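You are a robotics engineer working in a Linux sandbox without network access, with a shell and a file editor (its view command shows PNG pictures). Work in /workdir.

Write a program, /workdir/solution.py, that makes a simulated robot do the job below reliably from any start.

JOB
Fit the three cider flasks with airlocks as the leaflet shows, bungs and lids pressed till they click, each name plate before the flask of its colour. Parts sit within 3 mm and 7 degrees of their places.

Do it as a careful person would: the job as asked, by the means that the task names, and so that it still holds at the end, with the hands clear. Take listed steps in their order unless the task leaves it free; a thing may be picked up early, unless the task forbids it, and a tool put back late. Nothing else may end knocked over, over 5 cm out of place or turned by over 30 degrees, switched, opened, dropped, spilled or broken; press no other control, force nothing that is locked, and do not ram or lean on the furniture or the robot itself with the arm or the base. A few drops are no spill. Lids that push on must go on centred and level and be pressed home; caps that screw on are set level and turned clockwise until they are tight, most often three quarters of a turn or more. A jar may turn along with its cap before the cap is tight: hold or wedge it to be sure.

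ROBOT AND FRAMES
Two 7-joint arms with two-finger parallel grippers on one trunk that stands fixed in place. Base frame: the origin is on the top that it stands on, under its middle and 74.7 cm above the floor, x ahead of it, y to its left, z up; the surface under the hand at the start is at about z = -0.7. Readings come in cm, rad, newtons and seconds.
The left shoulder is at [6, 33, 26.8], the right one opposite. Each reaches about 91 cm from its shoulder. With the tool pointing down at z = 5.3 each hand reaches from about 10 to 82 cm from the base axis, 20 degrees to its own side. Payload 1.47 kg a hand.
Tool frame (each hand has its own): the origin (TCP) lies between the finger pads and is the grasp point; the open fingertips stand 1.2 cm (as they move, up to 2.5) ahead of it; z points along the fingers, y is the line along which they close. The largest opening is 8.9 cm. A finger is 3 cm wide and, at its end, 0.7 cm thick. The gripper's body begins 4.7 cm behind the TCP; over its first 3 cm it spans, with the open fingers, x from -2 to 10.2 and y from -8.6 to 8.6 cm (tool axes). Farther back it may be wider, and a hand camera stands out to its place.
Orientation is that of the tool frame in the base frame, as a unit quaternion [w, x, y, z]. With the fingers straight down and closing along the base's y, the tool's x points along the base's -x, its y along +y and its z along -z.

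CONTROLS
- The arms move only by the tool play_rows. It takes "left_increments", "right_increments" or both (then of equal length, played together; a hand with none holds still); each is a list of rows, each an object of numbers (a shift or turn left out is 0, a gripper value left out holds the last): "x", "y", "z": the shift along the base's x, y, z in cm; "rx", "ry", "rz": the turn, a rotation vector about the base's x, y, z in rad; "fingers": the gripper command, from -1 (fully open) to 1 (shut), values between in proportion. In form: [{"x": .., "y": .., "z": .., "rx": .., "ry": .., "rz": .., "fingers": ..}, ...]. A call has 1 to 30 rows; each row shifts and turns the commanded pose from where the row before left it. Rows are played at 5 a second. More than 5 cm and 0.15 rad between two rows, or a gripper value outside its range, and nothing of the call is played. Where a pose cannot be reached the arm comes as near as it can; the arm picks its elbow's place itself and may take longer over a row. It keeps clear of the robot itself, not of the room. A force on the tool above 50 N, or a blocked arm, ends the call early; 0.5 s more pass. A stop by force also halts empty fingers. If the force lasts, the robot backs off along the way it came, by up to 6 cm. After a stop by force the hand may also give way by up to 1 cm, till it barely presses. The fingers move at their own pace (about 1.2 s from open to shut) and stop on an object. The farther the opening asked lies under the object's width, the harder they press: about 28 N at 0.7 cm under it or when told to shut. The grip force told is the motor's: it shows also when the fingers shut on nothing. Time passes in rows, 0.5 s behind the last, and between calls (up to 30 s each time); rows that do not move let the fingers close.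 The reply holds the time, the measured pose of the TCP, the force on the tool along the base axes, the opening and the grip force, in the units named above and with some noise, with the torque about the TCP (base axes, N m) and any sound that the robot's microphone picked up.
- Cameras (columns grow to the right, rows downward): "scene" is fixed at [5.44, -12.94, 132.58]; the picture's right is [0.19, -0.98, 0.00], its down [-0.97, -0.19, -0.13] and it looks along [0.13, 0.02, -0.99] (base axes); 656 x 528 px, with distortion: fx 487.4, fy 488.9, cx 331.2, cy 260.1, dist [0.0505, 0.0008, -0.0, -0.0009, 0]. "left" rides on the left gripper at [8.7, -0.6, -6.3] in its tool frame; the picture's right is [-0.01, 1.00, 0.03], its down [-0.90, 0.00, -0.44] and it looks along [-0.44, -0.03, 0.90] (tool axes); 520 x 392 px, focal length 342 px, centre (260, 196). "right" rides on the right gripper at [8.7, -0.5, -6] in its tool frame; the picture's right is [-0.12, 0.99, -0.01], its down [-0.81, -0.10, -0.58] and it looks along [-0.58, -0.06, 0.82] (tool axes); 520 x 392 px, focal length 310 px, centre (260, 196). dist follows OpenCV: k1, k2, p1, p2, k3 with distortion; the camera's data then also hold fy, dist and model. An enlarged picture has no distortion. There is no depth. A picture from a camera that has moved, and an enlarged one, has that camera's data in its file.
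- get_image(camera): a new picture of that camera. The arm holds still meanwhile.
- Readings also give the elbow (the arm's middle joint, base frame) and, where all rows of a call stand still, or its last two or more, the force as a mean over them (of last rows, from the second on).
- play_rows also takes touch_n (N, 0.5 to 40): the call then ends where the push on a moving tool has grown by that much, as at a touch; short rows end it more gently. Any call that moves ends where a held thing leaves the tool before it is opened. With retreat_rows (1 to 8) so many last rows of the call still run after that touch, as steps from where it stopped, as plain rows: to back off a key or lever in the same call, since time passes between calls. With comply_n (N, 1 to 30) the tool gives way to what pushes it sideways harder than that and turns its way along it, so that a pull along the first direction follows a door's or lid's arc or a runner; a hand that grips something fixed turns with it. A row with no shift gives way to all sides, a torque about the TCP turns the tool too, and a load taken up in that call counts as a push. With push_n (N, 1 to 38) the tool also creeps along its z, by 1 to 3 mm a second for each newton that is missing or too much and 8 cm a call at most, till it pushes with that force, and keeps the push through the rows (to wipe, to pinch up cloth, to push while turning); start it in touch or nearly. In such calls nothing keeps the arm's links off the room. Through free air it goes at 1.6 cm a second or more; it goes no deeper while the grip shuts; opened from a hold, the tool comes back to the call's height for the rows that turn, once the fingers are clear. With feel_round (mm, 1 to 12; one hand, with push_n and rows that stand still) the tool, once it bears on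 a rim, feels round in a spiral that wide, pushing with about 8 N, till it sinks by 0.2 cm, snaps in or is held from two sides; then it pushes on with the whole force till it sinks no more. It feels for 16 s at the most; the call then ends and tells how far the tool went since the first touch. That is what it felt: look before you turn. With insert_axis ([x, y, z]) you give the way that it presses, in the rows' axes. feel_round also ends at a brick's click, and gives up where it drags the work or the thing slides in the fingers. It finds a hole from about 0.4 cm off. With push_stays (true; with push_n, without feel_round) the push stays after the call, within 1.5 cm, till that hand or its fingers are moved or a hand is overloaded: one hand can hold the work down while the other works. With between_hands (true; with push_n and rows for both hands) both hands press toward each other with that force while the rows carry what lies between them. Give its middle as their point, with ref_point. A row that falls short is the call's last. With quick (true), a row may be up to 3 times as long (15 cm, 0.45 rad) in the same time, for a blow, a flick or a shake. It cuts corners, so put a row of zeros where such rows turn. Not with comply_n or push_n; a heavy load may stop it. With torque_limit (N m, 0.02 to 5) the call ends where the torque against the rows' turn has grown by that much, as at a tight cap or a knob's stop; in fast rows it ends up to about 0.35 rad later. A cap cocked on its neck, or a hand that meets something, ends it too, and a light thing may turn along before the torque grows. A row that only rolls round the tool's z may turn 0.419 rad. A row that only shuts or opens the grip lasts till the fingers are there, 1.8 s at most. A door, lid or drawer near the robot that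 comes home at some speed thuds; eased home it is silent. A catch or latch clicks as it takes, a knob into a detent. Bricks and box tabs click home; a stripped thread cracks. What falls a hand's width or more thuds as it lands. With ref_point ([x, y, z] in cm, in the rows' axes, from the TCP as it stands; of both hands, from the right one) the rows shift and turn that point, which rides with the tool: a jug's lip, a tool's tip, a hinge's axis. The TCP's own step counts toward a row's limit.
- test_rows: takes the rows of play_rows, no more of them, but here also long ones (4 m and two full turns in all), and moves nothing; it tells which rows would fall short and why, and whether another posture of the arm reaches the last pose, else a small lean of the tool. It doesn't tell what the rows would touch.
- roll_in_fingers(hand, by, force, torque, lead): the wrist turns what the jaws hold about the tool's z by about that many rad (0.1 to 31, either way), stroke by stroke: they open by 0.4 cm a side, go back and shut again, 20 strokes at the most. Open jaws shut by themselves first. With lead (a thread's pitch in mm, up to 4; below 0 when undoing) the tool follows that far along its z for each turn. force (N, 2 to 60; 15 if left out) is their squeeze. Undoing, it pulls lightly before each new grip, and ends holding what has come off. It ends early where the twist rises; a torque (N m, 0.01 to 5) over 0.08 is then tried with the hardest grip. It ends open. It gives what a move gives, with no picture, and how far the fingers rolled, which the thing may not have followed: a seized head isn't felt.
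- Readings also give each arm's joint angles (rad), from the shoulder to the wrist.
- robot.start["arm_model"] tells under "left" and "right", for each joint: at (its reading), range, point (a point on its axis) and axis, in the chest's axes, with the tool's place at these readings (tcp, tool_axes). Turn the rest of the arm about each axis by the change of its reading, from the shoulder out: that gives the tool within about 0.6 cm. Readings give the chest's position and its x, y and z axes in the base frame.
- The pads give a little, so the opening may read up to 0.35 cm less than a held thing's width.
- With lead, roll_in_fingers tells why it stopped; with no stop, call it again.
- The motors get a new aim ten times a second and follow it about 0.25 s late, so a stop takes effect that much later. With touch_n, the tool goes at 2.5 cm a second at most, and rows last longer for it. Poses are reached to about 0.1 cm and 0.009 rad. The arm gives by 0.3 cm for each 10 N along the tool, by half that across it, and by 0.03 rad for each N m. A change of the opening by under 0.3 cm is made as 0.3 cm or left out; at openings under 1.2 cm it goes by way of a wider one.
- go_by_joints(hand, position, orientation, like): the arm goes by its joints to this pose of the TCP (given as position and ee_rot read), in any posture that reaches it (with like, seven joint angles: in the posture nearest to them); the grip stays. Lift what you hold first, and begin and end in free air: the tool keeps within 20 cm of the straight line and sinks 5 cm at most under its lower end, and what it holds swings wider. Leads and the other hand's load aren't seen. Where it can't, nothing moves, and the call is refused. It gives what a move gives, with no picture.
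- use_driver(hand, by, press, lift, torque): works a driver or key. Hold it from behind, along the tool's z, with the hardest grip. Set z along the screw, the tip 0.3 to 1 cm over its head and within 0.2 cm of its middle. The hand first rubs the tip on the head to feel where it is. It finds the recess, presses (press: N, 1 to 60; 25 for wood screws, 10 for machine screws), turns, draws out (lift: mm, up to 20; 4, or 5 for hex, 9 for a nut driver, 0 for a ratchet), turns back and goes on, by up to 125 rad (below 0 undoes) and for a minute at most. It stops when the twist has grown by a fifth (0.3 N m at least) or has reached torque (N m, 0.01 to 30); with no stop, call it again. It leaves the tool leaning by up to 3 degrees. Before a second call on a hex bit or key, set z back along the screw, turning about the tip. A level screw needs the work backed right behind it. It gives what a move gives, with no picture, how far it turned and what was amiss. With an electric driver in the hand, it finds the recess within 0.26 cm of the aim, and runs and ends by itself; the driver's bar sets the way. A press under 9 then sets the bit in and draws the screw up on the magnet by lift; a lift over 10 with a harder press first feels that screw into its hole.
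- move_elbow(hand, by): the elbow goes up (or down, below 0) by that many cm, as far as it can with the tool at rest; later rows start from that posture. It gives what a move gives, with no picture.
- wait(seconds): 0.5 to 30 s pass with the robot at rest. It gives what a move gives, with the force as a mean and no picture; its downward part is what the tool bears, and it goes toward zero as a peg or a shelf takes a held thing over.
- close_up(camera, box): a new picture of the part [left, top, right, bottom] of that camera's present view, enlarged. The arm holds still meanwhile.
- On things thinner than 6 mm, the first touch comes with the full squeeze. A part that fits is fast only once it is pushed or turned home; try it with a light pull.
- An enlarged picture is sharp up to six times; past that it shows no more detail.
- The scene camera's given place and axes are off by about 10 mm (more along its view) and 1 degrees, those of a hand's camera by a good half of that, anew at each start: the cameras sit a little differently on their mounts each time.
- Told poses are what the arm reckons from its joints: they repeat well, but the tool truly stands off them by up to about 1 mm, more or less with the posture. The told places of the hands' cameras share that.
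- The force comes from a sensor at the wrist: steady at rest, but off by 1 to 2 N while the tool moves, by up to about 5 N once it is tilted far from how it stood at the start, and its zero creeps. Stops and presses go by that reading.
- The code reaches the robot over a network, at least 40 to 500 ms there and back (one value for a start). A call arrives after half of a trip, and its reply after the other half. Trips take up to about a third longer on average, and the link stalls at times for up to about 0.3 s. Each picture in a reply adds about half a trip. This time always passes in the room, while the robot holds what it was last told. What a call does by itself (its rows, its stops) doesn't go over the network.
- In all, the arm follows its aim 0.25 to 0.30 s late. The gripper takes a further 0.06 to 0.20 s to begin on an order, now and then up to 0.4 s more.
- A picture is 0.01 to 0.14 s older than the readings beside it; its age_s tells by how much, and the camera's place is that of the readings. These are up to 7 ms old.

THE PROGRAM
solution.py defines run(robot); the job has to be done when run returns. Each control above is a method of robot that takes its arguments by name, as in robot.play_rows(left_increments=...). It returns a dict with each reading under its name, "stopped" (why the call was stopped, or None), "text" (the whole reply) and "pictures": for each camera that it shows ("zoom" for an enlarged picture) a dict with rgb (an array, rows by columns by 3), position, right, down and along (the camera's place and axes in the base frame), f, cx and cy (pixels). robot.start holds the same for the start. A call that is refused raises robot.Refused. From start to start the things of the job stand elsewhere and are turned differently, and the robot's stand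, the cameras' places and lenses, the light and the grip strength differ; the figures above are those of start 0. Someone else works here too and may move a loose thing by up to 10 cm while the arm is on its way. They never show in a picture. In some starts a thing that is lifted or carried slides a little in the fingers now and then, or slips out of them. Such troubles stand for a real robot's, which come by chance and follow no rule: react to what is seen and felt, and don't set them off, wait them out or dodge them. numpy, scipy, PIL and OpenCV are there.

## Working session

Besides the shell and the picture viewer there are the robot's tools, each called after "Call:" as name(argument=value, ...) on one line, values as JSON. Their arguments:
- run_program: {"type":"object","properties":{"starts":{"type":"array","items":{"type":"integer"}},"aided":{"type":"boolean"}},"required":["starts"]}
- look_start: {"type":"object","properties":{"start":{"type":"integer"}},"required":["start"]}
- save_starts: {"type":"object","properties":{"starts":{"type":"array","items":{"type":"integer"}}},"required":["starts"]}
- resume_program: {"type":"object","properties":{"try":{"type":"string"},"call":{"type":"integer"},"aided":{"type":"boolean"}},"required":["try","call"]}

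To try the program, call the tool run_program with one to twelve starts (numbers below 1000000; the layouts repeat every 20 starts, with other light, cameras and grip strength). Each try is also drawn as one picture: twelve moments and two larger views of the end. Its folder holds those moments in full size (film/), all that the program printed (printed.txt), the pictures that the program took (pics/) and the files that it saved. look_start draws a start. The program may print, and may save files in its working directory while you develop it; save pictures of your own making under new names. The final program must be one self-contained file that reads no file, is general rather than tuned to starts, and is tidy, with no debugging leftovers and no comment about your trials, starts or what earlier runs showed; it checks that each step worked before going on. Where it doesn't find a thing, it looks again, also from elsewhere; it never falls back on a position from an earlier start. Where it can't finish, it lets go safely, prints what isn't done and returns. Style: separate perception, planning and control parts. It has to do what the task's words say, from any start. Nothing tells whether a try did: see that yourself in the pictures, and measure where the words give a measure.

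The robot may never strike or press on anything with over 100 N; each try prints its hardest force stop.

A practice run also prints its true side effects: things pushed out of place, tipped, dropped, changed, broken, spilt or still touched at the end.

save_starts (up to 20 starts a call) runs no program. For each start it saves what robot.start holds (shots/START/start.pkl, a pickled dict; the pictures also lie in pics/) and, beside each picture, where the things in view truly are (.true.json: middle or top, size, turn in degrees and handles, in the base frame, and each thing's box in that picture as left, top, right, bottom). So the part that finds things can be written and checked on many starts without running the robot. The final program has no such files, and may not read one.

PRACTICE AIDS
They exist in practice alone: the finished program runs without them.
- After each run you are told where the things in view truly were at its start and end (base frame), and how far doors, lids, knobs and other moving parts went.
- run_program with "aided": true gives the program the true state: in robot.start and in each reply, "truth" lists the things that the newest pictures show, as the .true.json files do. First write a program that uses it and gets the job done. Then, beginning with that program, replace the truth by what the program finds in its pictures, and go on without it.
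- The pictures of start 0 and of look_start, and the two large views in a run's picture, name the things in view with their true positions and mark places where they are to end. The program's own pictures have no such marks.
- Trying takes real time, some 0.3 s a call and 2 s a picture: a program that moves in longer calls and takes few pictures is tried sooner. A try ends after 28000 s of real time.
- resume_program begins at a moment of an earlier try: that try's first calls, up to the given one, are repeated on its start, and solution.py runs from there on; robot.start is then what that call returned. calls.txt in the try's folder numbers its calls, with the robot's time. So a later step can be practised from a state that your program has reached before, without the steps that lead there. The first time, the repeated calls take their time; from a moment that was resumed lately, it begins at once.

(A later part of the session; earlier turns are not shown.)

```bash
cd /workdir && cat src/00_head* src/10_models* src/15_robot*
```

```text
"""Fits three cider flasks with their name plates and airlocks.

The file has five parts: geometry, models of the things and of the robot, perception,
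planning and control. Lengths are in cm, angles in rad, forces in N, and poses are
4 x 4 matrices in the base frame unless said otherwise.
"""
import itertools
from contextlib import suppress
from dataclasses import dataclass, field, replace
from functools import cached_property

import cv2
import numpy as np
from scipy.spatial.transform import Rotation

# ======================================================================================
# Geometry
# ======================================================================================

X, Y, Z = np.eye(3)
inverse = np.linalg.inv


def length(vectors):
    return np.sqrt(np.einsum("...i,...i", vectors, vectors))


def unit(vectors):
    return vectors / np.maximum(length(vectors), 1e-9)[..., None]


def wrapped(angles):
    return (angles + np.pi) % (2 * np.pi) - np.pi


def full_circle(count):
    return np.arange(count) * 2 * np.pi / count


def level_direction(angles):
    return np.stack([np.cos(angles), np.sin(angles), np.zeros_like(angles)], axis=-1)


def shifted(offset):
    """The translation by an offset, or by each of many."""
    offset = np.asarray(offset, float)
    pose = np.tile(np.eye(4), offset.shape[:-1] + (1, 1))
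    pose[..., :3, 3] = offset
    return pose


def turned(axis, angle=1.0):
    """The rotation about an axis by an angle, or by each of many."""
    vector = np.asarray(axis, float) * np.asarray(angle, float)[..., None]
    pose = np.tile(np.eye(4), vector.shape[:-1] + (1, 1))
    if vector.size:
        matrices = Rotation.from_rotvec(vector.reshape(-1, 3)).as_matrix()
        pose[..., :3, :3] = matrices.reshape(vector.shape + (3,))
    return pose


def from_axes(axes, position):
    """The pose whose x, y and z axes are given."""
    return shifted(position) @ turned(Rotation.from_matrix(np.transpose(axes)).as_rotvec())


def carried(pose, points):
    """Points given in the frame of a pose, or of each of many, seen from outside it."""
    points = np.asarray(points, float)
    offset = pose[..., :3, 3] if points.ndim == 1 else pose[..., None, :3, 3]
    return points @ np.swapaxes(pose[..., :3, :3], -1, -2) + offset


def difference(start, goal):
    """The shift and the rotation vector that lead from one pose to another."""
    turn = Rotation.from_matrix(goal[:3, :3] @ start[:3, :3].T).as_rotvec()
    return goal[:3, 3] - start[:3, 3], turn


def nudged(pose, shift, turn):
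    """A pose shifted, and turned about its own origin."""
    origin = pose[:3, 3]
    return shifted(origin + shift) @ turned(turn) @ shifted(-origin) @ pose


def straight_line(start, goal, stride, swing=0.1):
    """Evenly spaced poses from just after start up to goal."""
    shift, turn = difference(start, goal)
    count = int(np.ceil(max(length(shift) / stride, length(turn) / swing, 1e-6)))
    shares = np.arange(1, count + 1)[:, None] / count
    return list(nudged(start, shares * shift, shares * turn))


# ======================================================================================
# Models: the things of the job, at their nominal size
# ======================================================================================


def line(start, end, spacing=1.0):
    """Samples of a straight edge, each a point and a tangent."""
    start, end = np.asarray(start, float), np.asarray(end, float)
    count = int(np.clip(round(length(end - start) / spacing), 1, 24))
    points = start + (np.arange(count)[:, None] + 0.5) / count * (end - start)
    return np.hstack([points, np.tile(unit(end - start), (count, 1))])


def circle(diameter, z, x=0.0, y=0.0, spacing=0.4):
    angles = full_circle(int(np.clip(round(np.pi * diameter / spacing), 8, 36)))
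    points = level_direction(angles) * diameter / 2 + (x, y, z)
    return np.hstack([points, level_direction(angles + np.pi / 2)])


def rectangle(xs, ys, z, spacing=1.0):
    corners = [(xs[i], ys[j], z) for i, j in ((0, 0), (1, 0), (1, 1), (0, 1), (0, 0))]
    return np.vstack([line(a, b, spacing) for a, b in zip(corners, corners[1:])])


def carried_edges(pose, edges):
    return np.hstack([carried(pose, edges[:, :3]), edges[:, 3:] @ pose[:3, :3].T])


def covered_aside(body, eye, edges, gaps):
    """For each gap and edge, whether the eye sees the body at that distance on both sides of the edge."""
    rays = edges[:, :3] - eye
    aside = np.multiply.outer(np.outer(gaps, (-1, 1)), unit(np.cross(edges[:, 3:], rays)))
    probes = eye + 5 * (rays + aside).reshape(-1, 3)
    return body.hides(eye, probes, 0.0).reshape(len(gaps), 2, -1).all(axis=1)


@dataclass(eq=False)
class Solid:
    """A box, or a drum along its own z; its outline is sampled if it has a spacing."""

    frame: np.ndarray
    half: np.ndarray
    is_round: bool
    spacing: float

    @cached_property
    def inward(self):
        return inverse(self.frame)

    @cached_property
    def corners(self):
        if self.is_round:
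            ring = level_direction(full_circle(16))
            signs = np.vstack([ring - Z, ring + Z])
        else:
            signs = np.array(list(itertools.product((-1, 1), repeat=3)))
        return carried(self.frame, signs * self.half)

    @cached_property
    def creases(self):
        x, y, z = self.half
        if self.is_round:
            return [circle(2 * x, level, spacing=self.spacing) for level in (-z, z)]
        faces = [rectangle((-x, x), (-y, y), level, self.spacing) for level in (-z, z)]
        return faces + [line((a, b, -z), (a, b, z), self.spacing) for a in (-x, x) for b in (-y, y)]

    def outline(self, eye):
        """The creases, and for a drum the two flanks, that bound the solid as an eye sees it."""
        edges = list(self.creases)
        if self.is_round:
            x, y, _ = carried(self.inward, eye)
            radius, _, z = self.half
            aside = np.arccos(radius / max(np.hypot(x, y), radius))
            for foot in radius * level_direction(np.arctan2(y, x) + np.array([-aside, aside])):
                edges.append(line(foot - z * Z, foot + z * Z, self.spacing))
        edges = carried_edges(self.frame, np.vstack(edges))
        return edges[~covered_aside(self, eye, edges, [0.005])[0]]

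    def distance(self, points):
        local = carried(self.inward, points)
        beyond = np.abs(local) - self.half
        if self.is_round:
            beyond = beyond[:, 1:]
            beyond[:, 0] = length(local[:, :2]) - self.half[0]
        return length(np.maximum(beyond, 0)) + np.minimum(beyond.max(axis=1), 0)

    def hides(self, eye, points, grown):
        """Whether the solid, grown by a margin, lies between an eye and each point."""
        eye = carried(self.inward, eye)
        rays = carried(self.inward, points) - eye + 1e-9
        half = self.half + grown
        first, second = (-half - eye) / rays, (half - eye) / rays
        enter, leave = np.minimum(first, second), np.maximum(first, second)
        if self.is_round:
            square = length(rays[:, :2]) ** 2
            nearest = -(rays[:, :2] @ eye[:2]) / square
            chord = nearest ** 2 - (eye[:2] @ eye[:2] - half[0] ** 2) / square
            chord = np.sign(chord) * np.sqrt(np.abs(chord))
            enter[:, 0], leave[:, 0] = nearest - chord, nearest + chord
        return np.maximum(enter.max(axis=1), 0) < np.minimum(leave.min(axis=1), 1)


def box(xs, ys, zs, spacing=0.0, frame=np.eye(4)):
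    limits = np.array([xs, ys, zs], float)
    return Solid(frame @ shifted(limits.mean(axis=1)), np.ptp(limits, axis=1) / 2, False, spacing)


def drum(diameter, zs, x=0.0, y=0.0, spacing=0.0):
    half = np.array([diameter, diameter, zs[1] - zs[0]]) / 2
    return Solid(shifted((x, y, np.mean(zs))), half, True, spacing)


def around(middle, size):
    return middle - size / 2, middle + size / 2


@dataclass(eq=False)
class Shape:
    """A union of solids with marks, which are further edges on its surface."""

    name: str
    solids: list
    marks: list = field(default_factory=list)

    @cached_property
    def corners(self):
        return np.vstack([solid.corners for solid in self.solids])

    @cached_property
    def middle(self):
        return (self.corners.min(axis=0) + self.corners.max(axis=0)) / 2

    @cached_property
    def radius(self):
        return length(self.corners - self.middle).max()

    def hides(self, eye, points, grown):
        return np.any([solid.hides(eye, points, grown) for solid in self.solids], axis=0)

    def edges(self, eye, gap):
        """The outlines and marks that an eye sees, but for those that run less than a gap inside the silhouette."""
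        edges = np.vstack([solid.outline(eye) for solid in self.solids if solid.spacing] + self.marks)
        edges = edges[~self.hides(eye, edges[:, :3], -0.01)]
        inside, well_inside = covered_aside(self, eye, edges, [0.005, gap])
        return edges[~inside | well_inside]


@dataclass(eq=False)
class Thing:
    """A shape at a pose and a size."""

    shape: Shape
    pose: np.ndarray
    scale: float = 1.0

    @property
    def middle(self):
        return self.to_world(self.shape.middle)

    @property
    def radius(self):
        return self.shape.radius * self.scale

    @property
    def corners(self):
        return self.to_world(self.shape.corners)

    def to_world(self, points):
        return carried(self.pose, np.multiply(points, self.scale))

    def to_local(self, points):
        return (points - self.pose[:3, 3]) @ self.pose[:3, :3] / self.scale

    def distance(self, points):
        local = self.to_local(points)
        return self.scale * np.min([solid.distance(local) for solid in self.shape.solids], axis=0)

    def hides(self, eye, points, grown=0.0):
        return self.shape.hides(self.to_local(eye), self.to_local(points), grown)

    def edges(self, eye, gap=0.3):
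        edges = self.shape.edges(self.to_local(eye), gap)
        return self.to_world(edges[:, :3]), edges[:, 3:] @ self.pose[:3, :3].T


# The rack's origin is on the table under its middle; y points to its back.
FLASK_XS = (-12.5, 0.0, 12.5)
FLASK_Y = 2.85
FLASK_WIDTH = 10.2
SLOT_Y = -6.98
BOARD_TOP = 1.6
YOKE_TOP = 15.1
NECK_TOP = 17.7
LABEL_HEIGHT = 5.0

RACK = Shape(
    "rack",
    [box(around(0, 40.0), around(0, 17.5), (0, BOARD_TOP), 1.2),
     box(around(0, 40.0), around(FLASK_Y, 6.0), (14.25, YOKE_TOP), 1.0)]
    + [drum(1.3, (BOARD_TOP, 15.6), x, FLASK_Y) for x in (-19.0, 19.0)]
    + [drum(width, zs, x, FLASK_Y) for x in FLASK_XS for width, zs in (
        (FLASK_WIDTH, (BOARD_TOP, 10.0)), (9.2, (10.0, 11.5)), (7.2, (11.5, 13.0)), (4.3, (13.0, NECK_TOP)))]
    + [box(around(x, 2.3), around(y, 2.3), (0, 0.3)) for x in (-21.15, 21.15) for y in (-2.75, 4.15)],
    [rectangle(around(x, 4.9), around(SLOT_Y, 0.9), BOARD_TOP, 0.4) for x in FLASK_XS]
    + [circle(4.3, NECK_TOP, x, FLASK_Y, 1.0) for x in FLASK_XS])

BLOCK_SLOTS = (-7.8, 0.0, 7.8)
BLOCK_FLOOR = 0.6
BLOCK = Shape("slotted block", [box(around(0, 21.88), around(0, 5.2), (0, 1.62), 1.0)])
REST = Shape("airlock rest", [box(around(0, 18.87), around(0, 5.63), (0, 2.8), 1.0)],
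             [circle(1.2, 2.8, x) for x in (-6.6, 0.0, 6.6)])
LEAFLET = Shape("leaflet", [box(around(0, 43.0), (0, 0.2), (0, 31.1), 2.0, turned(X, -0.507)),
                            box(around(0, 40.0), (8.0, 19.7), (0, 13.0)),
                            box(around(0, 40.0), (14.0, 17.0), (0, 24.0))])

# The rack is screwed to a bench that stands against a wall; both have their origin under the rack's middle.
BENCH = Shape("bench", [box(around(0, 140.0), (-38.2, 49.8), (-0.1, 0), 3.0)])
WALL = Shape("wall", [box(around(0, 600), (48.8, 150), (-100, 200))])


@dataclass
class Grip:
    """A place where the fingers can hold a part."""

    width: float
    low: float  # how near to the part's foot the fingers reach
    spin: float = 0.0  # from the part's y to the line along which they close
    aside: float = 0.0  # how far they stop short of its middle


@dataclass(eq=False, kw_only=True)
class Kind(Shape):
    """A kind of part. Its origin is in the middle of its foot."""

    tint: tuple  # redness, yellowness and brightness against the table, as logarithms of ratios
    tint_spread: tuple
    seat: tuple  # y and z of its place in the rack
    depth: float  # how far it goes into, or over, what takes it
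    grips: list
    squeeze: float  # how far the fingers are told to close beyond its width
    press: float  # the force with which it is pressed home
    is_round: bool = True
    clicks: bool = False
    let_go: float = 0.0  # how far above its place the fingers have to leave it

    @cached_property
    def height(self):
        return self.corners[:, 2].max()


PLATES = [Kind(f"{colour} name plate", [box(around(0, 4.81), around(0, 0.83), (0, 4.6), 0.3)],
               tint=tint, tint_spread=(0.17, 0.2, 0.6), seat=(SLOT_Y, 0.5), depth=1.1,
               grips=[Grip(0.8, 2.4), Grip(0.8, 2.4, aside=1.4), Grip(4.81, 2.9, spin=np.pi / 2)],
               squeeze=1.2, press=8, is_round=False)
          for colour, tint in (("red", (0.9, 0.17, -0.3)), ("yellow", (0.18, 0.95, 0.0)),
                               ("green", (-0.38, 0.48, -0.3)))]
NAME_HEIGHT = 2.85  # a plate bears its name on both faces
BUNG = Kind("bung",
            [drum(4.1, (1.46, 3.03), spacing=0.35), drum(2.93, (0.55, 1.46), spacing=0.35),
             drum(2.7, (0, 0.55), spacing=0.35)],
            [circle(1.42, 3.03), circle(1.42, 0.0), circle(4.1, 3.03, spacing=0.7)],
            tint=(0.73, 0.5, -0.2), tint_spread=(0.17, 0.2, 0.6),
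            seat=(FLASK_Y, 16.2), depth=1.5, grips=[Grip(4.05, 1.85)], squeeze=1.5, press=40, clicks=True)
CUP = Kind("cup",
           [drum(4.22, (2.78, 7.35), spacing=0.35), drum(0.92, (0, 2.78), spacing=0.35), drum(0.95, (7.35, 7.83))],
           [circle(3.71, 7.35), circle(0.67, 7.83)],
           tint=(0.01, 0.06, -0.3), tint_spread=(0.07, 0.09, 1.1),
           seat=(FLASK_Y, 16.6), depth=2.6, grips=[Grip(4.15, 4.3), Grip(4.15, 5.8)], squeeze=0.8, press=25)
BELL = Kind("bell", [drum(2.47, (0, 3.58), spacing=0.25)], [circle(2.15, 0.0), circle(2.47, 3.58, spacing=0.6)],
            tint=(-0.38, -0.43, -0.3), tint_spread=(0.17, 0.2, 0.6),
            seat=(FLASK_Y, 21.1), depth=3.3, grips=[Grip(2.47, 2.5), Grip(2.47, 3.15)], squeeze=0.7, press=0,
            let_go=0.7)
LID = Kind("lid", [drum(4.82, (0, 1.25), spacing=0.4), drum(4.0, (1.25, 2.36), spacing=0.4)],
           [circle(4.4, 0.0), circle(4.0, 2.36, spacing=0.7)],
           tint=(0.07, 0.08, -1.1), tint_spread=(0.09, 0.11, 0.4),
           seat=(FLASK_Y, 23.16), depth=0.8, grips=[Grip(4.3, 1.4)], squeeze=1.5, press=40, clicks=True)
AIRLOCK = [BUNG, CUP, BELL, LID]
KINDS = PLATES + AIRLOCK
FURNITURE = [LEAFLET, BLOCK, REST]


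# ======================================================================================
# Models: the robot
# ======================================================================================

FULL_OPENING = 8.88
PAD_WIDTH = 3.1


def beads(start, end, radius, count):
    """A row of spheres, each a centre and a radius."""
    return np.column_stack([np.linspace(start, end, count), np.full(count, radius)])


# The links of the right arm, pointing straight up, from its shoulder; each with the joint before it.
# The left arm is its mirror image.
LINKS = (
    (0, beads((0, 0, -8), (0, 0, -4), 5.2, 2)),
    (0, beads((0, 0, 0), (0, 0, 0), 6.2, 1)),
    (0, beads((0, 3.5, -3.5), (0, 3.5, -3.5), 5.0, 1)),
    (1, beads((0, 6.5, 0), (0, 7.5, 9), 5.0, 3)),
    (1, beads((0, 4.5, 12), (0, 0, 18), 5.0, 3)),
    (2, beads((0.5, 0, 23), (5.25, 1, 29.3), 4.9, 3)),
    (3, beads((5.25, -3, 29.3), (5.25, -7, 29.3), 4.9, 2)),
    (3, beads((1, -7, 32), (-2.5, -2, 41), 4.9, 3)),
    (4, beads((-2.5, 0, 45), (-2.5, 0, 49), 4.5, 2)),
    (4, beads((-2.5, -4, 54), (-2.5, -6, 63.5), 4.0, 3)),
    (5, beads((-2.5, -2, 63.5), (-2.5, 1, 63.5), 4.4, 2)),
    (5, beads((-10.1, 0, 62), (-10.1, 0, 71), 4.4, 4)),
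)
MAST = np.vstack([beads((-2, 0, 14), (-14, 0, 72), 3.0, 16), beads((-14, 0, 80), (-14, 0, 80), 8.5, 1)])
MAST_FOOT = Shape("foot of the mast", [drum(11.2, (-1, 4.0)), drum(9.0, (4.0, 9.0)),
                                       box((-16.0, 7.5), around(0, 5.6), (8.2, 11.4))])
ARM_FOOT = Shape("foot of an arm", [box((-9.6, 8.3), around(0, 13.4), (-1, 0)), drum(12.6, (0, 1.6)),
                                    drum(9.8, (1.6, 17.0)), box((-11.0, 0), around(0, 5.0), (0, 8.0))])
# The robot lets no hand come nearer to the foot of an arm than this.
ARM_GUARD = Shape("guard", [drum(13.5, (-1, 10.5), x=1.9), drum(14.8, (-1, 19.0))])


def finger_swing(opening):
    """The angle of the parallel links that carry a finger."""
    return np.arcsin((opening / 2 - 0.9) / 5.5)


def fingertip(opening):
    """How far the fingertips stand ahead of the TCP."""
    return 5.5 * np.cos(finger_swing(opening)) - 3.0


def finger_shape(opening):
    """The two fingers in the tool frame."""
    half, tip = opening / 2, fingertip(opening)
    solids = []
    for side in (-1, 1):
        solids.append(box(around(0, PAD_WIDTH), (side * half, side * (half + 0.7)), (tip - 4.6, tip)))
        solids.append(box(around(0, 1.8), (side * (half + 0.1), side * (half + 1.35)), (tip - 5.4, tip - 0.9)))
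    return Shape("fingers", solids)


def hand_spheres(opening, mount):
    """Spheres that cover the gripper and its camera, in the tool frame."""
    half, tip, swing = opening / 2, fingertip(opening), finger_swing(opening) + 0.5
    knuckle = np.array([0, 3.5 + 4.7 * np.sin(swing), 4.7 * np.cos(swing) - 9.1])
    side = np.vstack(
        [beads((x, half + 0.35, tip - 0.35), (x, half + 0.35, tip - 4.2), 0.37, 5) for x in (-1.2, 1.2)]
        + [beads((0, half + 0.35, tip - 0.35), (0, half + 0.35, tip - 0.35), 0.37, 1),
           beads((0, half + 0.7, tip - 1.5), (0, half + 0.7, tip - 3.5), 0.7, 3),
           beads((0, half + 1.1, tip - 4.6), (0, half + 2.6, tip - 6.1), 0.9, 2),
           beads(knuckle, (0, 3.5, -9.1), 0.8, 4),
           beads((0, 2.6, -7.2), (0, 2.6, -9.5), 2.6, 2)])
    lens = carried(mount, (0, 0, -2.3))
    return np.vstack([side, side * (1, -1, 1, 1),
                      beads((0, 0, -7.0), (0, 0, -7.0), 2.5, 1),
                      beads((0, 0, -11.5), (0, 0, -17), 4.2, 3),
                      beads((-3.7, 0, -9.5), (-3.7, 0, -10.3), 2.1, 2),
                      beads(lens, lens, 2.5, 1),
                      beads((4.5, 0, -11.7), (7.5, 0, -9.8), 0.9, 3)])


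def carried_spheres(pose, spheres):
    centres = carried(pose, spheres[:, :3])
    return np.concatenate([centres, np.broadcast_to(spheres[:, 3:], centres.shape[:-1] + (1,))], axis=-1)


def camera_pose(picture):
    return from_axes([picture["right"], picture["down"], picture["along"]], picture["position"])


class Arm:
    """The kinematics of an arm, its camera's mount and its latest readings."""

    def __init__(self, side, start):
        self.side = side
        self.read(start)
        model, chest = start["arm_model"][side], np.array(start["chest position"])
        self.lowest, self.highest = np.transpose(model["range"])
        undone, axes, pivots = np.eye(4), [], []
        for point, axis, angle in zip(model["point"], model["axis"], model["at"]):
            pivots.append(carried(undone, chest + point))
            axes.append(unit(undone[:3, :3] @ axis))
            undone = shifted(pivots[-1]) @ turned(axes[-1], -angle) @ shifted(-pivots[-1]) @ undone
        self.axes, self.pivots, self.shoulder = np.array(axes), np.array(pivots), pivots[0]
        self.senses = np.sign(self.axes.sum(axis=1))
        self.upright_tool = undone @ from_axes(model["tool_axes"], chest + model["tcp"])
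        self.twists = np.zeros((7, 4, 4))
        self.twists[:, :3, :3] = np.cross(np.eye(3), self.axes[:, None])
        self.twists[:, :3, 3] = np.cross(self.pivots, self.axes)
        self.mount = inverse(self.tool) @ camera_pose(start["pictures"][side])
        self.mount_error = np.eye(4)
        self.parking = self.posture
        self.shunned = []  # postures that the arm has failed to take
        self.way_back = []  # the tool poses by which it has come down from cruise level
        self.load = None  # the part in its fingers, in the tool frame

    def read(self, reply):
        w, x, y, z = reply[f"{self.side}_ee_rot"]
        turn = Rotation.from_quat([x, y, z, w]).as_rotvec()
        self.tool = shifted(reply[f"{self.side}_position"]) @ turned(turn)
        self.posture = np.array(reply[f"{self.side}_joint angles"])
        self.opening = float(np.clip(reply[f"{self.side}_gripper_width"], 0, FULL_OPENING))
        self.is_gripping = reply[f"{self.side}_gripper_force"] > 4 and self.opening > 0.3

    @property
    def heading(self):
        """How far inward the hand stands from straight ahead of the shoulder, in degrees."""
        x, y, _ = self.tool[:3, 3] - self.shoulder
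        return np.degrees(np.arctan2(y, x)) * self.senses[0]

    def frames(self, postures):
        """How each link is displaced from where it is when the arm points straight up."""
        angles = np.asarray(postures)[..., None, None]
        frames = np.eye(4) + np.sin(angles) * self.twists + (1 - np.cos(angles)) * (self.twists @ self.twists)
        for joint in range(1, 7):
            frames[..., joint, :, :] = frames[..., joint - 1, :, :] @ frames[..., joint, :, :]
        return frames

    def tool_at(self, postures):
        return self.frames(postures)[..., 6, :, :] @ self.upright_tool

    def link_spheres(self, postures):
        frames = self.frames(postures) @ shifted(self.shoulder)
        mirror = (1, self.senses[0], 1, 1)
        return np.concatenate([carried_spheres(frames[..., joint, :, :], row * mirror) for joint, row in LINKS], -2)

    def spheres(self, posture):
        hand = carried_spheres(self.tool_at(posture), hand_spheres(self.opening, self.mount))
        return np.vstack([self.link_spheres(posture), hand])

    def slack(self, postures):
        """How far the joint nearest to the end of its range is from it."""
        return np.minimum(postures - self.lowest, self.highest - postures).min(axis=-1)

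    def follow(self, posture, poses):
        """The postures of least joint motion along tool poses, or None if one is out of reach."""
        postures = []
        for pose in poses:
            for _ in range(8):
                frames = self.frames(posture)
                tool = frames[6] @ self.upright_tool
                shift, turn = difference(tool, pose)
                error = np.concatenate([shift / 30, turn])
                if length(error) < 2e-3:
                    break
                axes = np.einsum("jab,jb->ja", frames[:, :3, :3], self.axes)
                pivots = np.einsum("jab,jb->ja", frames[:, :3, :3], self.pivots) + frames[:, :3, 3]
                rates = np.hstack([np.cross(axes, tool[:3, 3] - pivots) / 30, axes])
                step = rates @ np.linalg.solve(rates.T @ rates + 1e-3 * np.eye(6), error)
                posture = posture + step / max(1.0, np.abs(step).max() / 0.15)
            else:
                return None
            postures.append(posture)
        return np.array(postures)

    def solve(self, poses, swivels=24):
        """Postures that reach tool poses, each with the index of its pose.

        The last joint is sampled; the other six then follow in closed form.
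        """
        upper, fore = self.pivots[3] - self.shoulder, self.pivots[4] - self.pivots[3]
        hands = np.asarray(poses) @ inverse(self.upright_tool)
        x, y, _ = (carried(inverse(hands), self.shoulder) - self.pivots[6]).T
        index, swivel, wrist_side, shoulder_side = (
            grid.ravel() for grid in np.meshgrid(np.arange(len(hands)), full_circle(swivels), (-1, 1), (-1, 1)))
        q7 = swivel - np.arctan2(y, x)[index]
        wrists = hands[index] @ shifted(self.pivots[6]) @ turned(Z, -q7) @ shifted(-self.pivots[6])
        span = carried(wrists, self.pivots[4]) - self.shoulder
        bend = (length(span) ** 2 - upper @ upper - fore @ fore) / (2 * length(upper) * length(fore))
        q4 = np.arctan2(upper[0], upper[2]) - np.arctan2(fore[0], fore[2]) + np.arccos(np.clip(bend, -1, 1))
        in_forearm = carried(turned(Y, -q4), upper) + fore
        x, y, z = np.einsum("nba,nb->an", wrists[:, :3, :3], span)
        lean = in_forearm[:, 2] / np.hypot(x, z)
        q6 = wrist_side * np.arccos(np.clip(lean, -1, 1)) - np.arctan2(x, z)
        q5 = np.arctan2(0, in_forearm[:, 0]) - np.arctan2(y, x * np.cos(q6) + z * np.sin(q6))
        rest = wrists @ turned(Y, -q6) @ turned(Z, -q5) @ turned(Y, -q4)
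        q1 = np.arctan2(shoulder_side * rest[:, 1, 2], shoulder_side * rest[:, 0, 2])
        q2 = shoulder_side * np.arccos(np.clip(rest[:, 2, 2], -1, 1))
        q3 = np.arctan2(shoulder_side * rest[:, 2, 1], -shoulder_side * rest[:, 2, 0])
        postures = wrapped(np.column_stack([q1, q2, q3, q4, q5, q6, q7]) * self.senses)
        valid = (np.abs(bend) < 1) & (np.abs(lean) < 1) & (self.slack(postures) > 0)
        return postures[valid], index[valid]
```

```bash
cd /workdir && cat src/20_perception* src/25_finding*
```

```text
# ======================================================================================
# Perception: pictures, and fitting the edges of a model to them
# ======================================================================================

EDGE_CONTRAST = 0.08  # the relative change of colour at which an edge counts half
EDGE_NOISE = 1.5  # px
MODEL_ERROR = 0.06


def ramp(values, zero, one):
    return np.clip((values - zero) / (one - zero), 0, 1)


def sampled(image, pixels):
    """An image's values at a two-dimensional array of pixel positions."""
    return cv2.remap(image, pixels.astype(np.float32), None, cv2.INTER_LINEAR, borderMode=cv2.BORDER_REPLICATE)


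def tints_of(rgb):
    """Redness, yellowness and brightness on a logarithmic scale, along the last axis."""
    red, green, blue = np.moveaxis(np.log(rgb + np.float32(8)), -1, 0)
    return np.stack([red - green, green - blue, (red + green + blue) / 3], axis=-1)


class View:
    """A picture from a hand's camera, with the robot as it stood at that moment."""

    def __init__(self, picture, arm, robot_spheres):
        self.rgb = np.asarray(picture["rgb"], np.float32)
        self.size = self.rgb.shape[1::-1]
        self.focal, self.centre = picture["f"], np.array([picture["cx"], picture["cy"]]) - 0.5
        self.arm, self.told_pose = arm, camera_pose(picture)
        self.tool = self.told_pose @ inverse(arm.mount)
        self.fingers = Thing(finger_shape(arm.opening), self.tool)
        self.robot_distance = np.full(self.rgb.shape[:2], np.inf, np.float32)
        self.chances = None
        distances = length(robot_spheres[:, :3] - self.eye) - robot_spheres[:, 3]
        for index in np.argsort(-distances):
            *centre, radius = robot_spheres[index]
            self.paint(self.robot_distance, centre + (radius + 1.4) * BALL, distances[index])

    @property
    def pose(self):
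        return self.told_pose @ self.arm.mount_error

    @property
    def eye(self):
        return self.pose[:3, 3]

    @property
    def rays(self):
        pixels = np.stack(np.meshgrid(*map(np.arange, self.size)), axis=-1)
        return (pixels - self.centre) / self.focal @ self.pose[:3, :2].T + self.pose[:3, 2]

    def zoom(self, thing):
        """How many pixels a centimetre of a thing spans."""
        return self.focal / length(thing.middle - self.eye)

    def project(self, points):
        pose = self.pose
        local = (points - pose[:3, 3]) @ pose[:3, :3]
        return self.centre + self.focal * local[..., :2] / np.maximum(local[..., 2:], 0.5)

    def paint(self, image, corners, value):
        if ((corners - self.eye) @ self.pose[:3, 2]).max() > 2:
            cv2.fillConvexPoly(image, cv2.convexHull(np.int32(self.project(corners) * 8)), value, shift=3)

    def silhouette(self, things, grown=0):
        mask = np.zeros(self.rgb.shape[:2], np.uint8)
        for thing in things:
            for solid in thing.shape.solids:
                self.paint(mask, thing.to_world(solid.corners), 1)
        return cv2.dilate(mask, np.ones((2 * grown + 1,) * 2, np.uint8)) > 0

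    def uncovered(self, things):
        """The pixels that show neither the robot nor any of the things."""
        return np.isinf(self.robot_distance) & ~self.silhouette([self.fingers], 6) & ~self.silhouette(things, 2)

    def shows(self, points, screens=()):
        """Whether each point is in the picture, and behind neither an arm nor one of the screens."""
        eye, pixels = self.eye, self.project(points)
        shown = np.all((pixels > 3) & (pixels < np.subtract(self.size, 4)), axis=1)
        columns, rows = pixels[shown].round().astype(int).T
        shown[shown] = self.robot_distance[rows, columns] > length(points[shown] - eye)
        rays = unit(points - eye)
        for screen in screens:
            near = shown & (length(np.cross(rays, screen.middle - eye)) < screen.radius + 0.2)
            if near.any():
                shown[near] = ~screen.hides(eye, points[near], 0.1)
        return shown

    @property
    def tints(self):
        return tints_of(cv2.GaussianBlur(self.rgb, (0, 0), 0.8))

    def seen_from_above(self, image, frame, cells, pitch):
        """An image of this view laid out on a grid in the xy plane of a frame; rows run along y."""
        lens = np.array([[self.focal, 0, self.centre[0]], [0, self.focal, self.centre[1]], [0, 0, 1]])
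        to_pixels = lens @ (inverse(self.pose) @ frame)[:3, [0, 1, 3]] * (pitch, pitch, 1)
        return cv2.warpPerspective(np.float32(image), to_pixels, cells, flags=cv2.INTER_LINEAR | cv2.WARP_INVERSE_MAP)


BALL = unit(np.array([step for step in itertools.product((-1, 0, 1), repeat=3) if any(step)], float))


def freedom(shifts=(), turns=(), growth=0.0):
    """The ways in which a thing may be off: rows of shift, turn and growth, each as large as is usual."""
    rows = [[*shift, 0, 0, 0, 0] for shift in shifts] + [[0, 0, 0, *turn, 0] for turn in turns]
    rows = np.array(rows + [[0, 0, 0, 0, 0, 0, growth]])
    return rows[rows.any(axis=1)]


def sliding(shift, turn=0.0, rise=0.0, growth=0.0):
    """The freedom of a thing that stands on something level."""
    return freedom([shift * X, shift * Y, rise * Z], [turn * Z], growth)


def varied(thing, change):
    middle = thing.middle
    pose = shifted(middle + change[:3]) @ turned(change[3:6]) @ shifted(-middle) @ thing.pose
    return replace(thing, pose=pose, scale=thing.scale * np.exp(change[6]))


class Trace:
    """The edges of a thing that a view shows, and the picture's edges across each of them."""

    def __init__(self, thing, view, screens, reach):
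        points, tangents = thing.edges(view.eye, 4 / view.zoom(thing))
        screens = [screen for screen in (*screens, view.fingers) if screen.shape is not thing.shape
                   or length(screen.middle - thing.middle) > 0.5 * thing.radius]
        shown = view.shows(points, screens)
        self.share_shown = shown.sum() / max(len(shown), 1)
        points, tangents = points[shown], tangents[shown]
        pixels = view.project(points)
        along = unit(view.project(points + 0.01 * tangents) - pixels)
        across = along[:, ::-1] * (1, -1)
        rates = np.einsum("nij,nj->ni", view.project(points[:, None] + 0.01 * np.eye(3)) - pixels[:, None], across) / 0.01
        growth = np.einsum("ni,ni->n", points - thing.pose[:3, 3], rates)
        self.thing_rates = np.column_stack([rates, np.cross(points - thing.middle, rates), growth])
        axes = view.pose[:3, :3]
        self.camera_rates = -np.hstack([rates @ axes, np.cross(points - view.eye, rates) @ axes])
        self.strengths = self.offsets = np.zeros((0, 2 * reach + 1), np.float32)
        if len(points):
            self.find_edges(view.rgb, pixels, along, across, reach)

    def find_edges(self, rgb, pixels, along, across, reach):
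        steps = np.arange(-reach - 2, reach + 3)
        lines = pixels[:, None] + steps[:, None] * across[:, None]
        before, on, after = (sampled(rgb, lines + side * along[:, None]) for side in (-1, 0, 1))
        colours = (before + on + after) / 3
        slopes = length(colours[:, 2:] - colours[:, :-2])
        left, middle, right = slopes[:, :-2], slopes[:, 1:-1], slopes[:, 2:]
        peaks = (middle > left) & (middle >= right)
        contrast = np.maximum(middle - length(after - before)[:, 2:-2], 0) / (length(colours[:, 2:-2]) + 40)
        self.strengths = peaks * contrast / (contrast + EDGE_CONTRAST)
        self.offsets = steps[2:-2] + peaks * (right - left) / np.maximum(2 * (2 * middle - left - right), 1e-6)

    def matches(self, width, change=np.zeros(7)):
        """For each sample, the offset and the merit of the best edge within about width px of where a change puts it."""
        expected = (self.thing_rates @ change)[:, None]
        merits = self.strengths * np.exp(-0.5 * ((self.offsets - expected) / width) ** 2)
        best = np.arange(len(merits)), merits.argmax(axis=1)
        return self.offsets[best], merits[best]


def best_change(thing, views, screens, free, finest):
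    """The change of a thing that puts most of its edges on edges of the pictures."""
    zoom = max(view.zoom(thing) for view in views)
    sway = zoom * (length(free[:, :3]) + 0.6 * thing.radius * length(free[:, 3:])).max()
    reach = int(np.clip(3 * sway, 5, 90))
    traces = [Trace(thing, view, screens, reach) for view in views]
    strengths = np.vstack([trace.strengths for trace in traces])
    if len(strengths) < 8:
        return np.zeros(7)
    rates = np.float32(np.vstack([trace.thing_rates for trace in traces]) @ free.T)
    stride = 1 + len(rates) // 300
    strengths, rates = np.pad(strengths[::stride], ((0, 0), (1, 1))), rates[::stride]
    chance, count = np.random.default_rng(0), 20 * len(free) ** 2
    guesses, spread = np.zeros((1, len(free))), 1.3
    for _ in range(5):
        fresh = np.resize(guesses, (count, len(free))) + spread * chance.normal(size=(count, len(free)))
        guesses, spread = np.vstack([guesses, fresh]), spread * 0.5
        width = max(finest, 0.4 * sway * spread)
        evidence = cv2.dilate(strengths, np.ones((1, 2 * int(0.7 * width) + 1), np.uint8))
        evidence = cv2.GaussianBlur(evidence, (2 * int(2 * width) + 1, 1), 0.7 * width)
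        evidence[:, [0, -1]] = 0
        columns = np.clip(np.float32(guesses) @ rates.T + reach + 1.5, 0, 2 * reach + 2).astype(np.int32)
        scores = evidence[np.arange(len(rates)), columns].mean(axis=1) * (1 - 0.01 * length(guesses) ** 2)
        guesses = guesses[np.argsort(-scores)[:count // 16]]
    return guesses[0] @ free


def settle(thing, views, screens, free, widths=(2.5, 1.5, 1.2)):
    """Draws a thing that is nearly right onto the edges of the pictures, by least squares."""
    for width in widths:
        traces = [Trace(thing, view, screens, int(3 * width)) for view in views]
        offsets, merits = np.hstack([trace.matches(width) for trace in traces])
        rates = np.vstack([trace.thing_rates for trace in traces]) @ free.T
        weighted = rates.T * merits / EDGE_NOISE ** 2
        thing = varied(thing, np.linalg.solve(weighted @ rates + np.eye(len(free)), weighted @ offsets) @ free)
    return thing


def model_blur(thing, views):
    """How many pixels the edges may be off because the model is not exact."""
    return max([1.0] + [view.zoom(thing) * MODEL_ERROR for view in views])


def fit(thing, views, screens, free, blur=1.0):
    """Searches for a thing within its freedom; with more blur, the views may disagree more."""
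    blur *= model_blur(thing, views)
    rough = varied(thing, best_change(thing, views, screens, free, blur))
    return settle(rough, views, screens, free, np.multiply((2.5, 1.5, 1.2), blur))


def support(thing, views, screens, blur=1.0):
    """How well the pictures show the thing's edges where it is thought to be, from 0 to 1."""
    width = 1.2 * blur * model_blur(thing, views)
    merits = np.concatenate([Trace(thing, view, screens, int(3 * width)).matches(width)[1] for view in views])
    return merits.sum() / (len(merits) + 10)


def best_fit(guesses, views, screens, free, blur=1.0):
    """The guess that can be fitted to the views best, and its support."""
    def rated(things):
        return max(((thing, support(thing, views, screens, blur)) for thing in things), key=lambda pair: pair[1])

    best, _ = rated([fit(guess, views, screens, free, blur) for guess in guesses])
    return rated([best, fit(best, views, screens, 0.5 * free, blur)])


def share_shown(thing, views, screens):
    """How many whole sights of a thing the views add up to."""
    return sum(Trace(thing, view, screens, 1).share_shown for view in views)


def calibrate(landmark, views, screens):
    """Corrects the cameras' mounts so that all views agree on a standing landmark, and returns it."""
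    arms = list({view.arm: None for view in views})
    usual, free = np.array([0.5, 0.5, 0.5, 0.01, 0.01, 0.01]), sliding(1.2, 0.05, 0.4, 0.04)
    for leeway, width in ((1.2, 3), (0.8, 3), (0.5, 2), (0, 4), (0, 2), (0, 1.5), (0, 1.2)):
        errors = [np.concatenate(difference(np.eye(4), arm.mount_error)) / usual for arm in arms]
        pull = -np.concatenate([*errors, np.zeros(len(free))])
        normal = np.eye(len(pull))
        for view in views:
            loose = sliding(leeway, 0.02 * leeway, leeway)
            change = best_change(landmark, [view], screens, loose, 2.0) if leeway else np.zeros(7)
            trace = Trace(landmark, view, screens, int(3 * width + 40 * leeway))
            offsets, merits = trace.matches(width, change)
            rates = np.hstack([trace.camera_rates * usual, trace.thing_rates @ free.T])
            columns = np.r_[6 * arms.index(view.arm) + np.arange(6), -len(free):0]
            weighted = rates.T * merits / EDGE_NOISE ** 2
            normal[np.ix_(columns, columns)] += weighted @ rates
            pull[columns] += weighted @ offsets
        steps = np.linalg.solve(normal, pull)
        for arm, step in zip(arms, steps[:-len(free)].reshape(-1, 6) * usual):
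            arm.mount_error = arm.mount_error @ shifted(step[:3]) @ turned(step[3:])
        landmark = varied(landmark, steps[-len(free):] @ free)
    return landmark


# ======================================================================================
# Perception: finding the things on the table
# ======================================================================================

MAP_CORNER = np.array([-40.0, -120.0, 0.0])
MAP_SIZE = np.array([170, 240])


@dataclass
class World:
    """What is known of the bench and the things on it."""

    rack: Thing = None
    fixtures: list = field(default_factory=list)
    loose: list = field(default_factory=list)
    fitted: dict = field(default_factory=dict)  # by kind and flask
    losses: list = field(default_factory=list)  # places where something has gone missing

    @property
    def table(self):
        return self.rack.pose[2, 3] if self.rack else -0.5

    def over_bench(self, points):
        """Whether each point is over the bench and clear of its borders."""
        return np.all(np.abs(carried(inverse(self.rack.pose), points) - BENCH.middle)[..., :2] < BENCH.solids[0].half[:2] - 3, axis=-1)

    def bench_grid(self, pitch):
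        """Points on the bench, clear of its borders."""
        (left, front, _), (right, back, _) = BENCH.corners.min(axis=0) + 4, BENCH.corners.max(axis=0) - 4
        x, y = np.meshgrid(np.arange(left, right + 1, pitch), np.arange(front, back + 1, pitch))
        return carried(self.rack.pose, np.stack([x, y, 0 * x], axis=-1))

    def things(self, but=()):
        known = [self.rack, *self.fixtures, *self.loose, *self.fitted.values()]
        return [thing for thing in known if thing and thing not in but]

    def screens(self):
        """The things that can hide something on the bench."""
        return [thing for thing in self.things() if thing.shape is not WALL]

    def parts(self, *kinds):
        return [thing for thing in self.loose if thing.shape in kinds]

    def missing(self, shape):
        """How many things of a shape have yet to be found."""
        return (len(FLASK_XS) if shape in AIRLOCK else 1) - sum(thing.shape is shape for thing in self.things())

    def lose(self, thing):
        self.loose = [other for other in self.loose if other is not thing]
        self.losses.append(np.append(thing.middle[:2], self.table + 2))

    def seat(self, kind, flask):
        """A part of a kind as it is to end up at a flask."""
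        return replace(self.rack, shape=kind,
                       pose=self.rack.pose @ shifted(self.rack.scale * np.array([FLASK_XS[flask], *kind.seat])))


def mean_of_views(layers, weights):
    """A weighted mean that fades where no view has any weight."""
    return sum(layer * weight for layer, weight in zip(layers, weights)) / (sum(weights) + np.float32(1))


def peaks_of(scores, count, apart):
    """Rows and columns of the highest cells that have no higher one near them."""
    tops = np.argwhere((scores >= cv2.dilate(scores, np.ones((apart, apart), np.uint8))) & (scores > 0))
    return tops[np.argsort(-scores[tuple(tops.T)])[:count]]


def edge_map(views, masks, height):
    """The edges that the views agree on at a height, as the cosine and sine of twice their direction."""
    frame, fine, layers, weights = shifted(MAP_CORNER + (-0.25, -0.25, height)), tuple(2 * MAP_SIZE), [], []
    for view, mask in zip(views, masks):
        plan = view.seen_from_above(cv2.GaussianBlur(view.rgb, (0, 0), 1.0), frame, fine, 0.5)
        dx, dy = (cv2.Sobel(plan, -1, *order) / (4 * length(plan) + 160)[..., None] for order in ((1, 0), (0, 1)))
        doubled = np.stack([(dy * dy - dx * dx).sum(axis=2), -2 * (dx * dy).sum(axis=2)], axis=-1)
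        doubled /= (length(doubled) + (2 * EDGE_CONTRAST) ** 2)[..., None]
        weight = cv2.erode(view.seen_from_above(mask, frame, fine, 0.5), np.ones((5, 5), np.uint8))
        layers.append(cv2.resize(doubled, tuple(MAP_SIZE), interpolation=cv2.INTER_AREA))
        weights.append(cv2.resize(weight, tuple(MAP_SIZE), interpolation=cv2.INTER_AREA)[..., None])
    edges = mean_of_views(layers, weights)
    return cv2.GaussianBlur(edges, (0, 0), 0.9) - cv2.GaussianBlur(edges, (0, 0), 3.0)


def outline_matches(model, views, masks, headings=full_circle(72), count=80):
    """Copies of a thing that stands at the origin, put where its level edges agree best with the views."""
    points, tangents = model.edges(model.middle + (0, -20, 300))
    level = np.abs(tangents[:, 2]) < 0.1
    edges = np.hstack([points, tangents])[level]
    tiers = np.round(edges[:, 2] / 1.2)
    maps = {tier: edge_map(views, masks, edges[tiers == tier, 2].mean()) for tier in np.unique(tiers)}
    half, spins, scores = int(length(points[:, :2]).max()) + 2, turned(Z, headings), []
    for spin in spins:
        x, y, _, dx, dy, _ = carried_edges(spin, edges).T
        cells = np.round([y, x]).astype(int) + half
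        scores.append(np.zeros(MAP_SIZE[::-1], np.float32))
        for (tier, agreed), (channel, wanted) in itertools.product(maps.items(), enumerate([dx * dx - dy * dy, 2 * dx * dy])):
            kernel = np.zeros((2 * half + 1,) * 2, np.float32)
            np.add.at(kernel, tuple(cells), wanted * (tiers == tier))
            scores[-1] += cv2.filter2D(agreed[..., channel], -1, kernel, borderType=cv2.BORDER_CONSTANT)
    best_spins = np.argmax(scores, axis=0)
    return [replace(model, pose=shifted(MAP_CORNER + (column, row, 0)) @ spins[best_spins[row, column]] @ model.pose)
            for row, column in peaks_of(np.max(scores, axis=0), count, 7)]


def find_rack(views, arms, screens):
    """The rack, with the cameras calibrated on it, or None. Its bench is the top that the arms stand on."""
    for arm in arms:
        arm.mount_error = np.eye(4)
    feet = np.array([arm.shoulder * (1, 1, 0) for arm in arms])
    masks = [view.uncovered(screens) for view in views]
    guesses = [guess for guess in outline_matches(resting(RACK, 1.0, np.eye(4), -0.5), views, masks)
               if Thing(BENCH, guess.pose).distance(feet).max() < 1.5]
    if not guesses:
        return None
    rack, _ = best_fit(guesses[:8], views, screens, sliding(1.2, 0.05, 0.3, 0.04), 2.5)
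    rack = calibrate(rack, views, screens)
    return rack if support(rack, views, screens) > 0.5 and share_shown(rack, views, screens) > 0.8 else None


def match_plates(views, world):
    """For each flask, the name plate that has the colour of its band; None if the views leave doubt."""
    rack, normals, tints = world.rack, level_direction(full_circle(36)), []
    for x in FLASK_XS:
        band = rack.to_world((FLASK_WIDTH / 2 + 0.15) * normals + (x, FLASK_Y, LABEL_HEIGHT))
        colours = []
        for view in views:
            facing = np.sum(unit(view.eye - band) @ rack.pose[:3, :3] * normals, axis=1)
            shown = view.shows(band, [*world.screens(), view.fingers]) & (facing > 0.25)
            colours += list(sampled(view.rgb, view.project(band)[None])[0, shown])
        if len(colours) < 5:
            return None
        tints.append(np.median(tints_of(np.array(colours)), axis=0)[:2])
    misfits = {plates: np.sum(np.subtract(tints, [plate.tint[:2] for plate in plates]) ** 2)
               for plates in itertools.permutations(PLATES)}
    best, second, *_ = sorted(misfits, key=misfits.get)
    return best if misfits[second] - misfits[best] > 0.2 else None


def least_seen(views, world, wanted, tried):
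    """The middle of the largest part of the bench that the views show less often than wanted, or None."""
    grid = world.bench_grid(2.0) + Z
    cells = grid.reshape(-1, 3)
    sights = sum(view.shows(cells, [*world.screens(), view.fingers]) * ramp(length(cells - view.eye), 110, 75)
                 for view in views)
    need = ramp(sights + np.zeros(len(cells)), wanted, 0) ** 2
    need *= np.min([thing.distance(cells) - 1.5 for thing in world.things()]
                   + [length(cells - spot) - 8 for spot in tried], axis=0) > 0
    scores = need * cv2.GaussianBlur(need.reshape(grid.shape[:2]), (0, 0), 6).ravel()
    return cells[scores.argmax()] if scores.max() > 0.04 / wanted else None


def resting(shape, scale, attitude, table):
    """A thing that lies on the table in an attitude, with its middle over the origin."""
    thing = Thing(shape, attitude, scale)
    return replace(thing, pose=shifted((*-thing.middle[:2], table - thing.corners[:, 2].min())) @ attitude)
```

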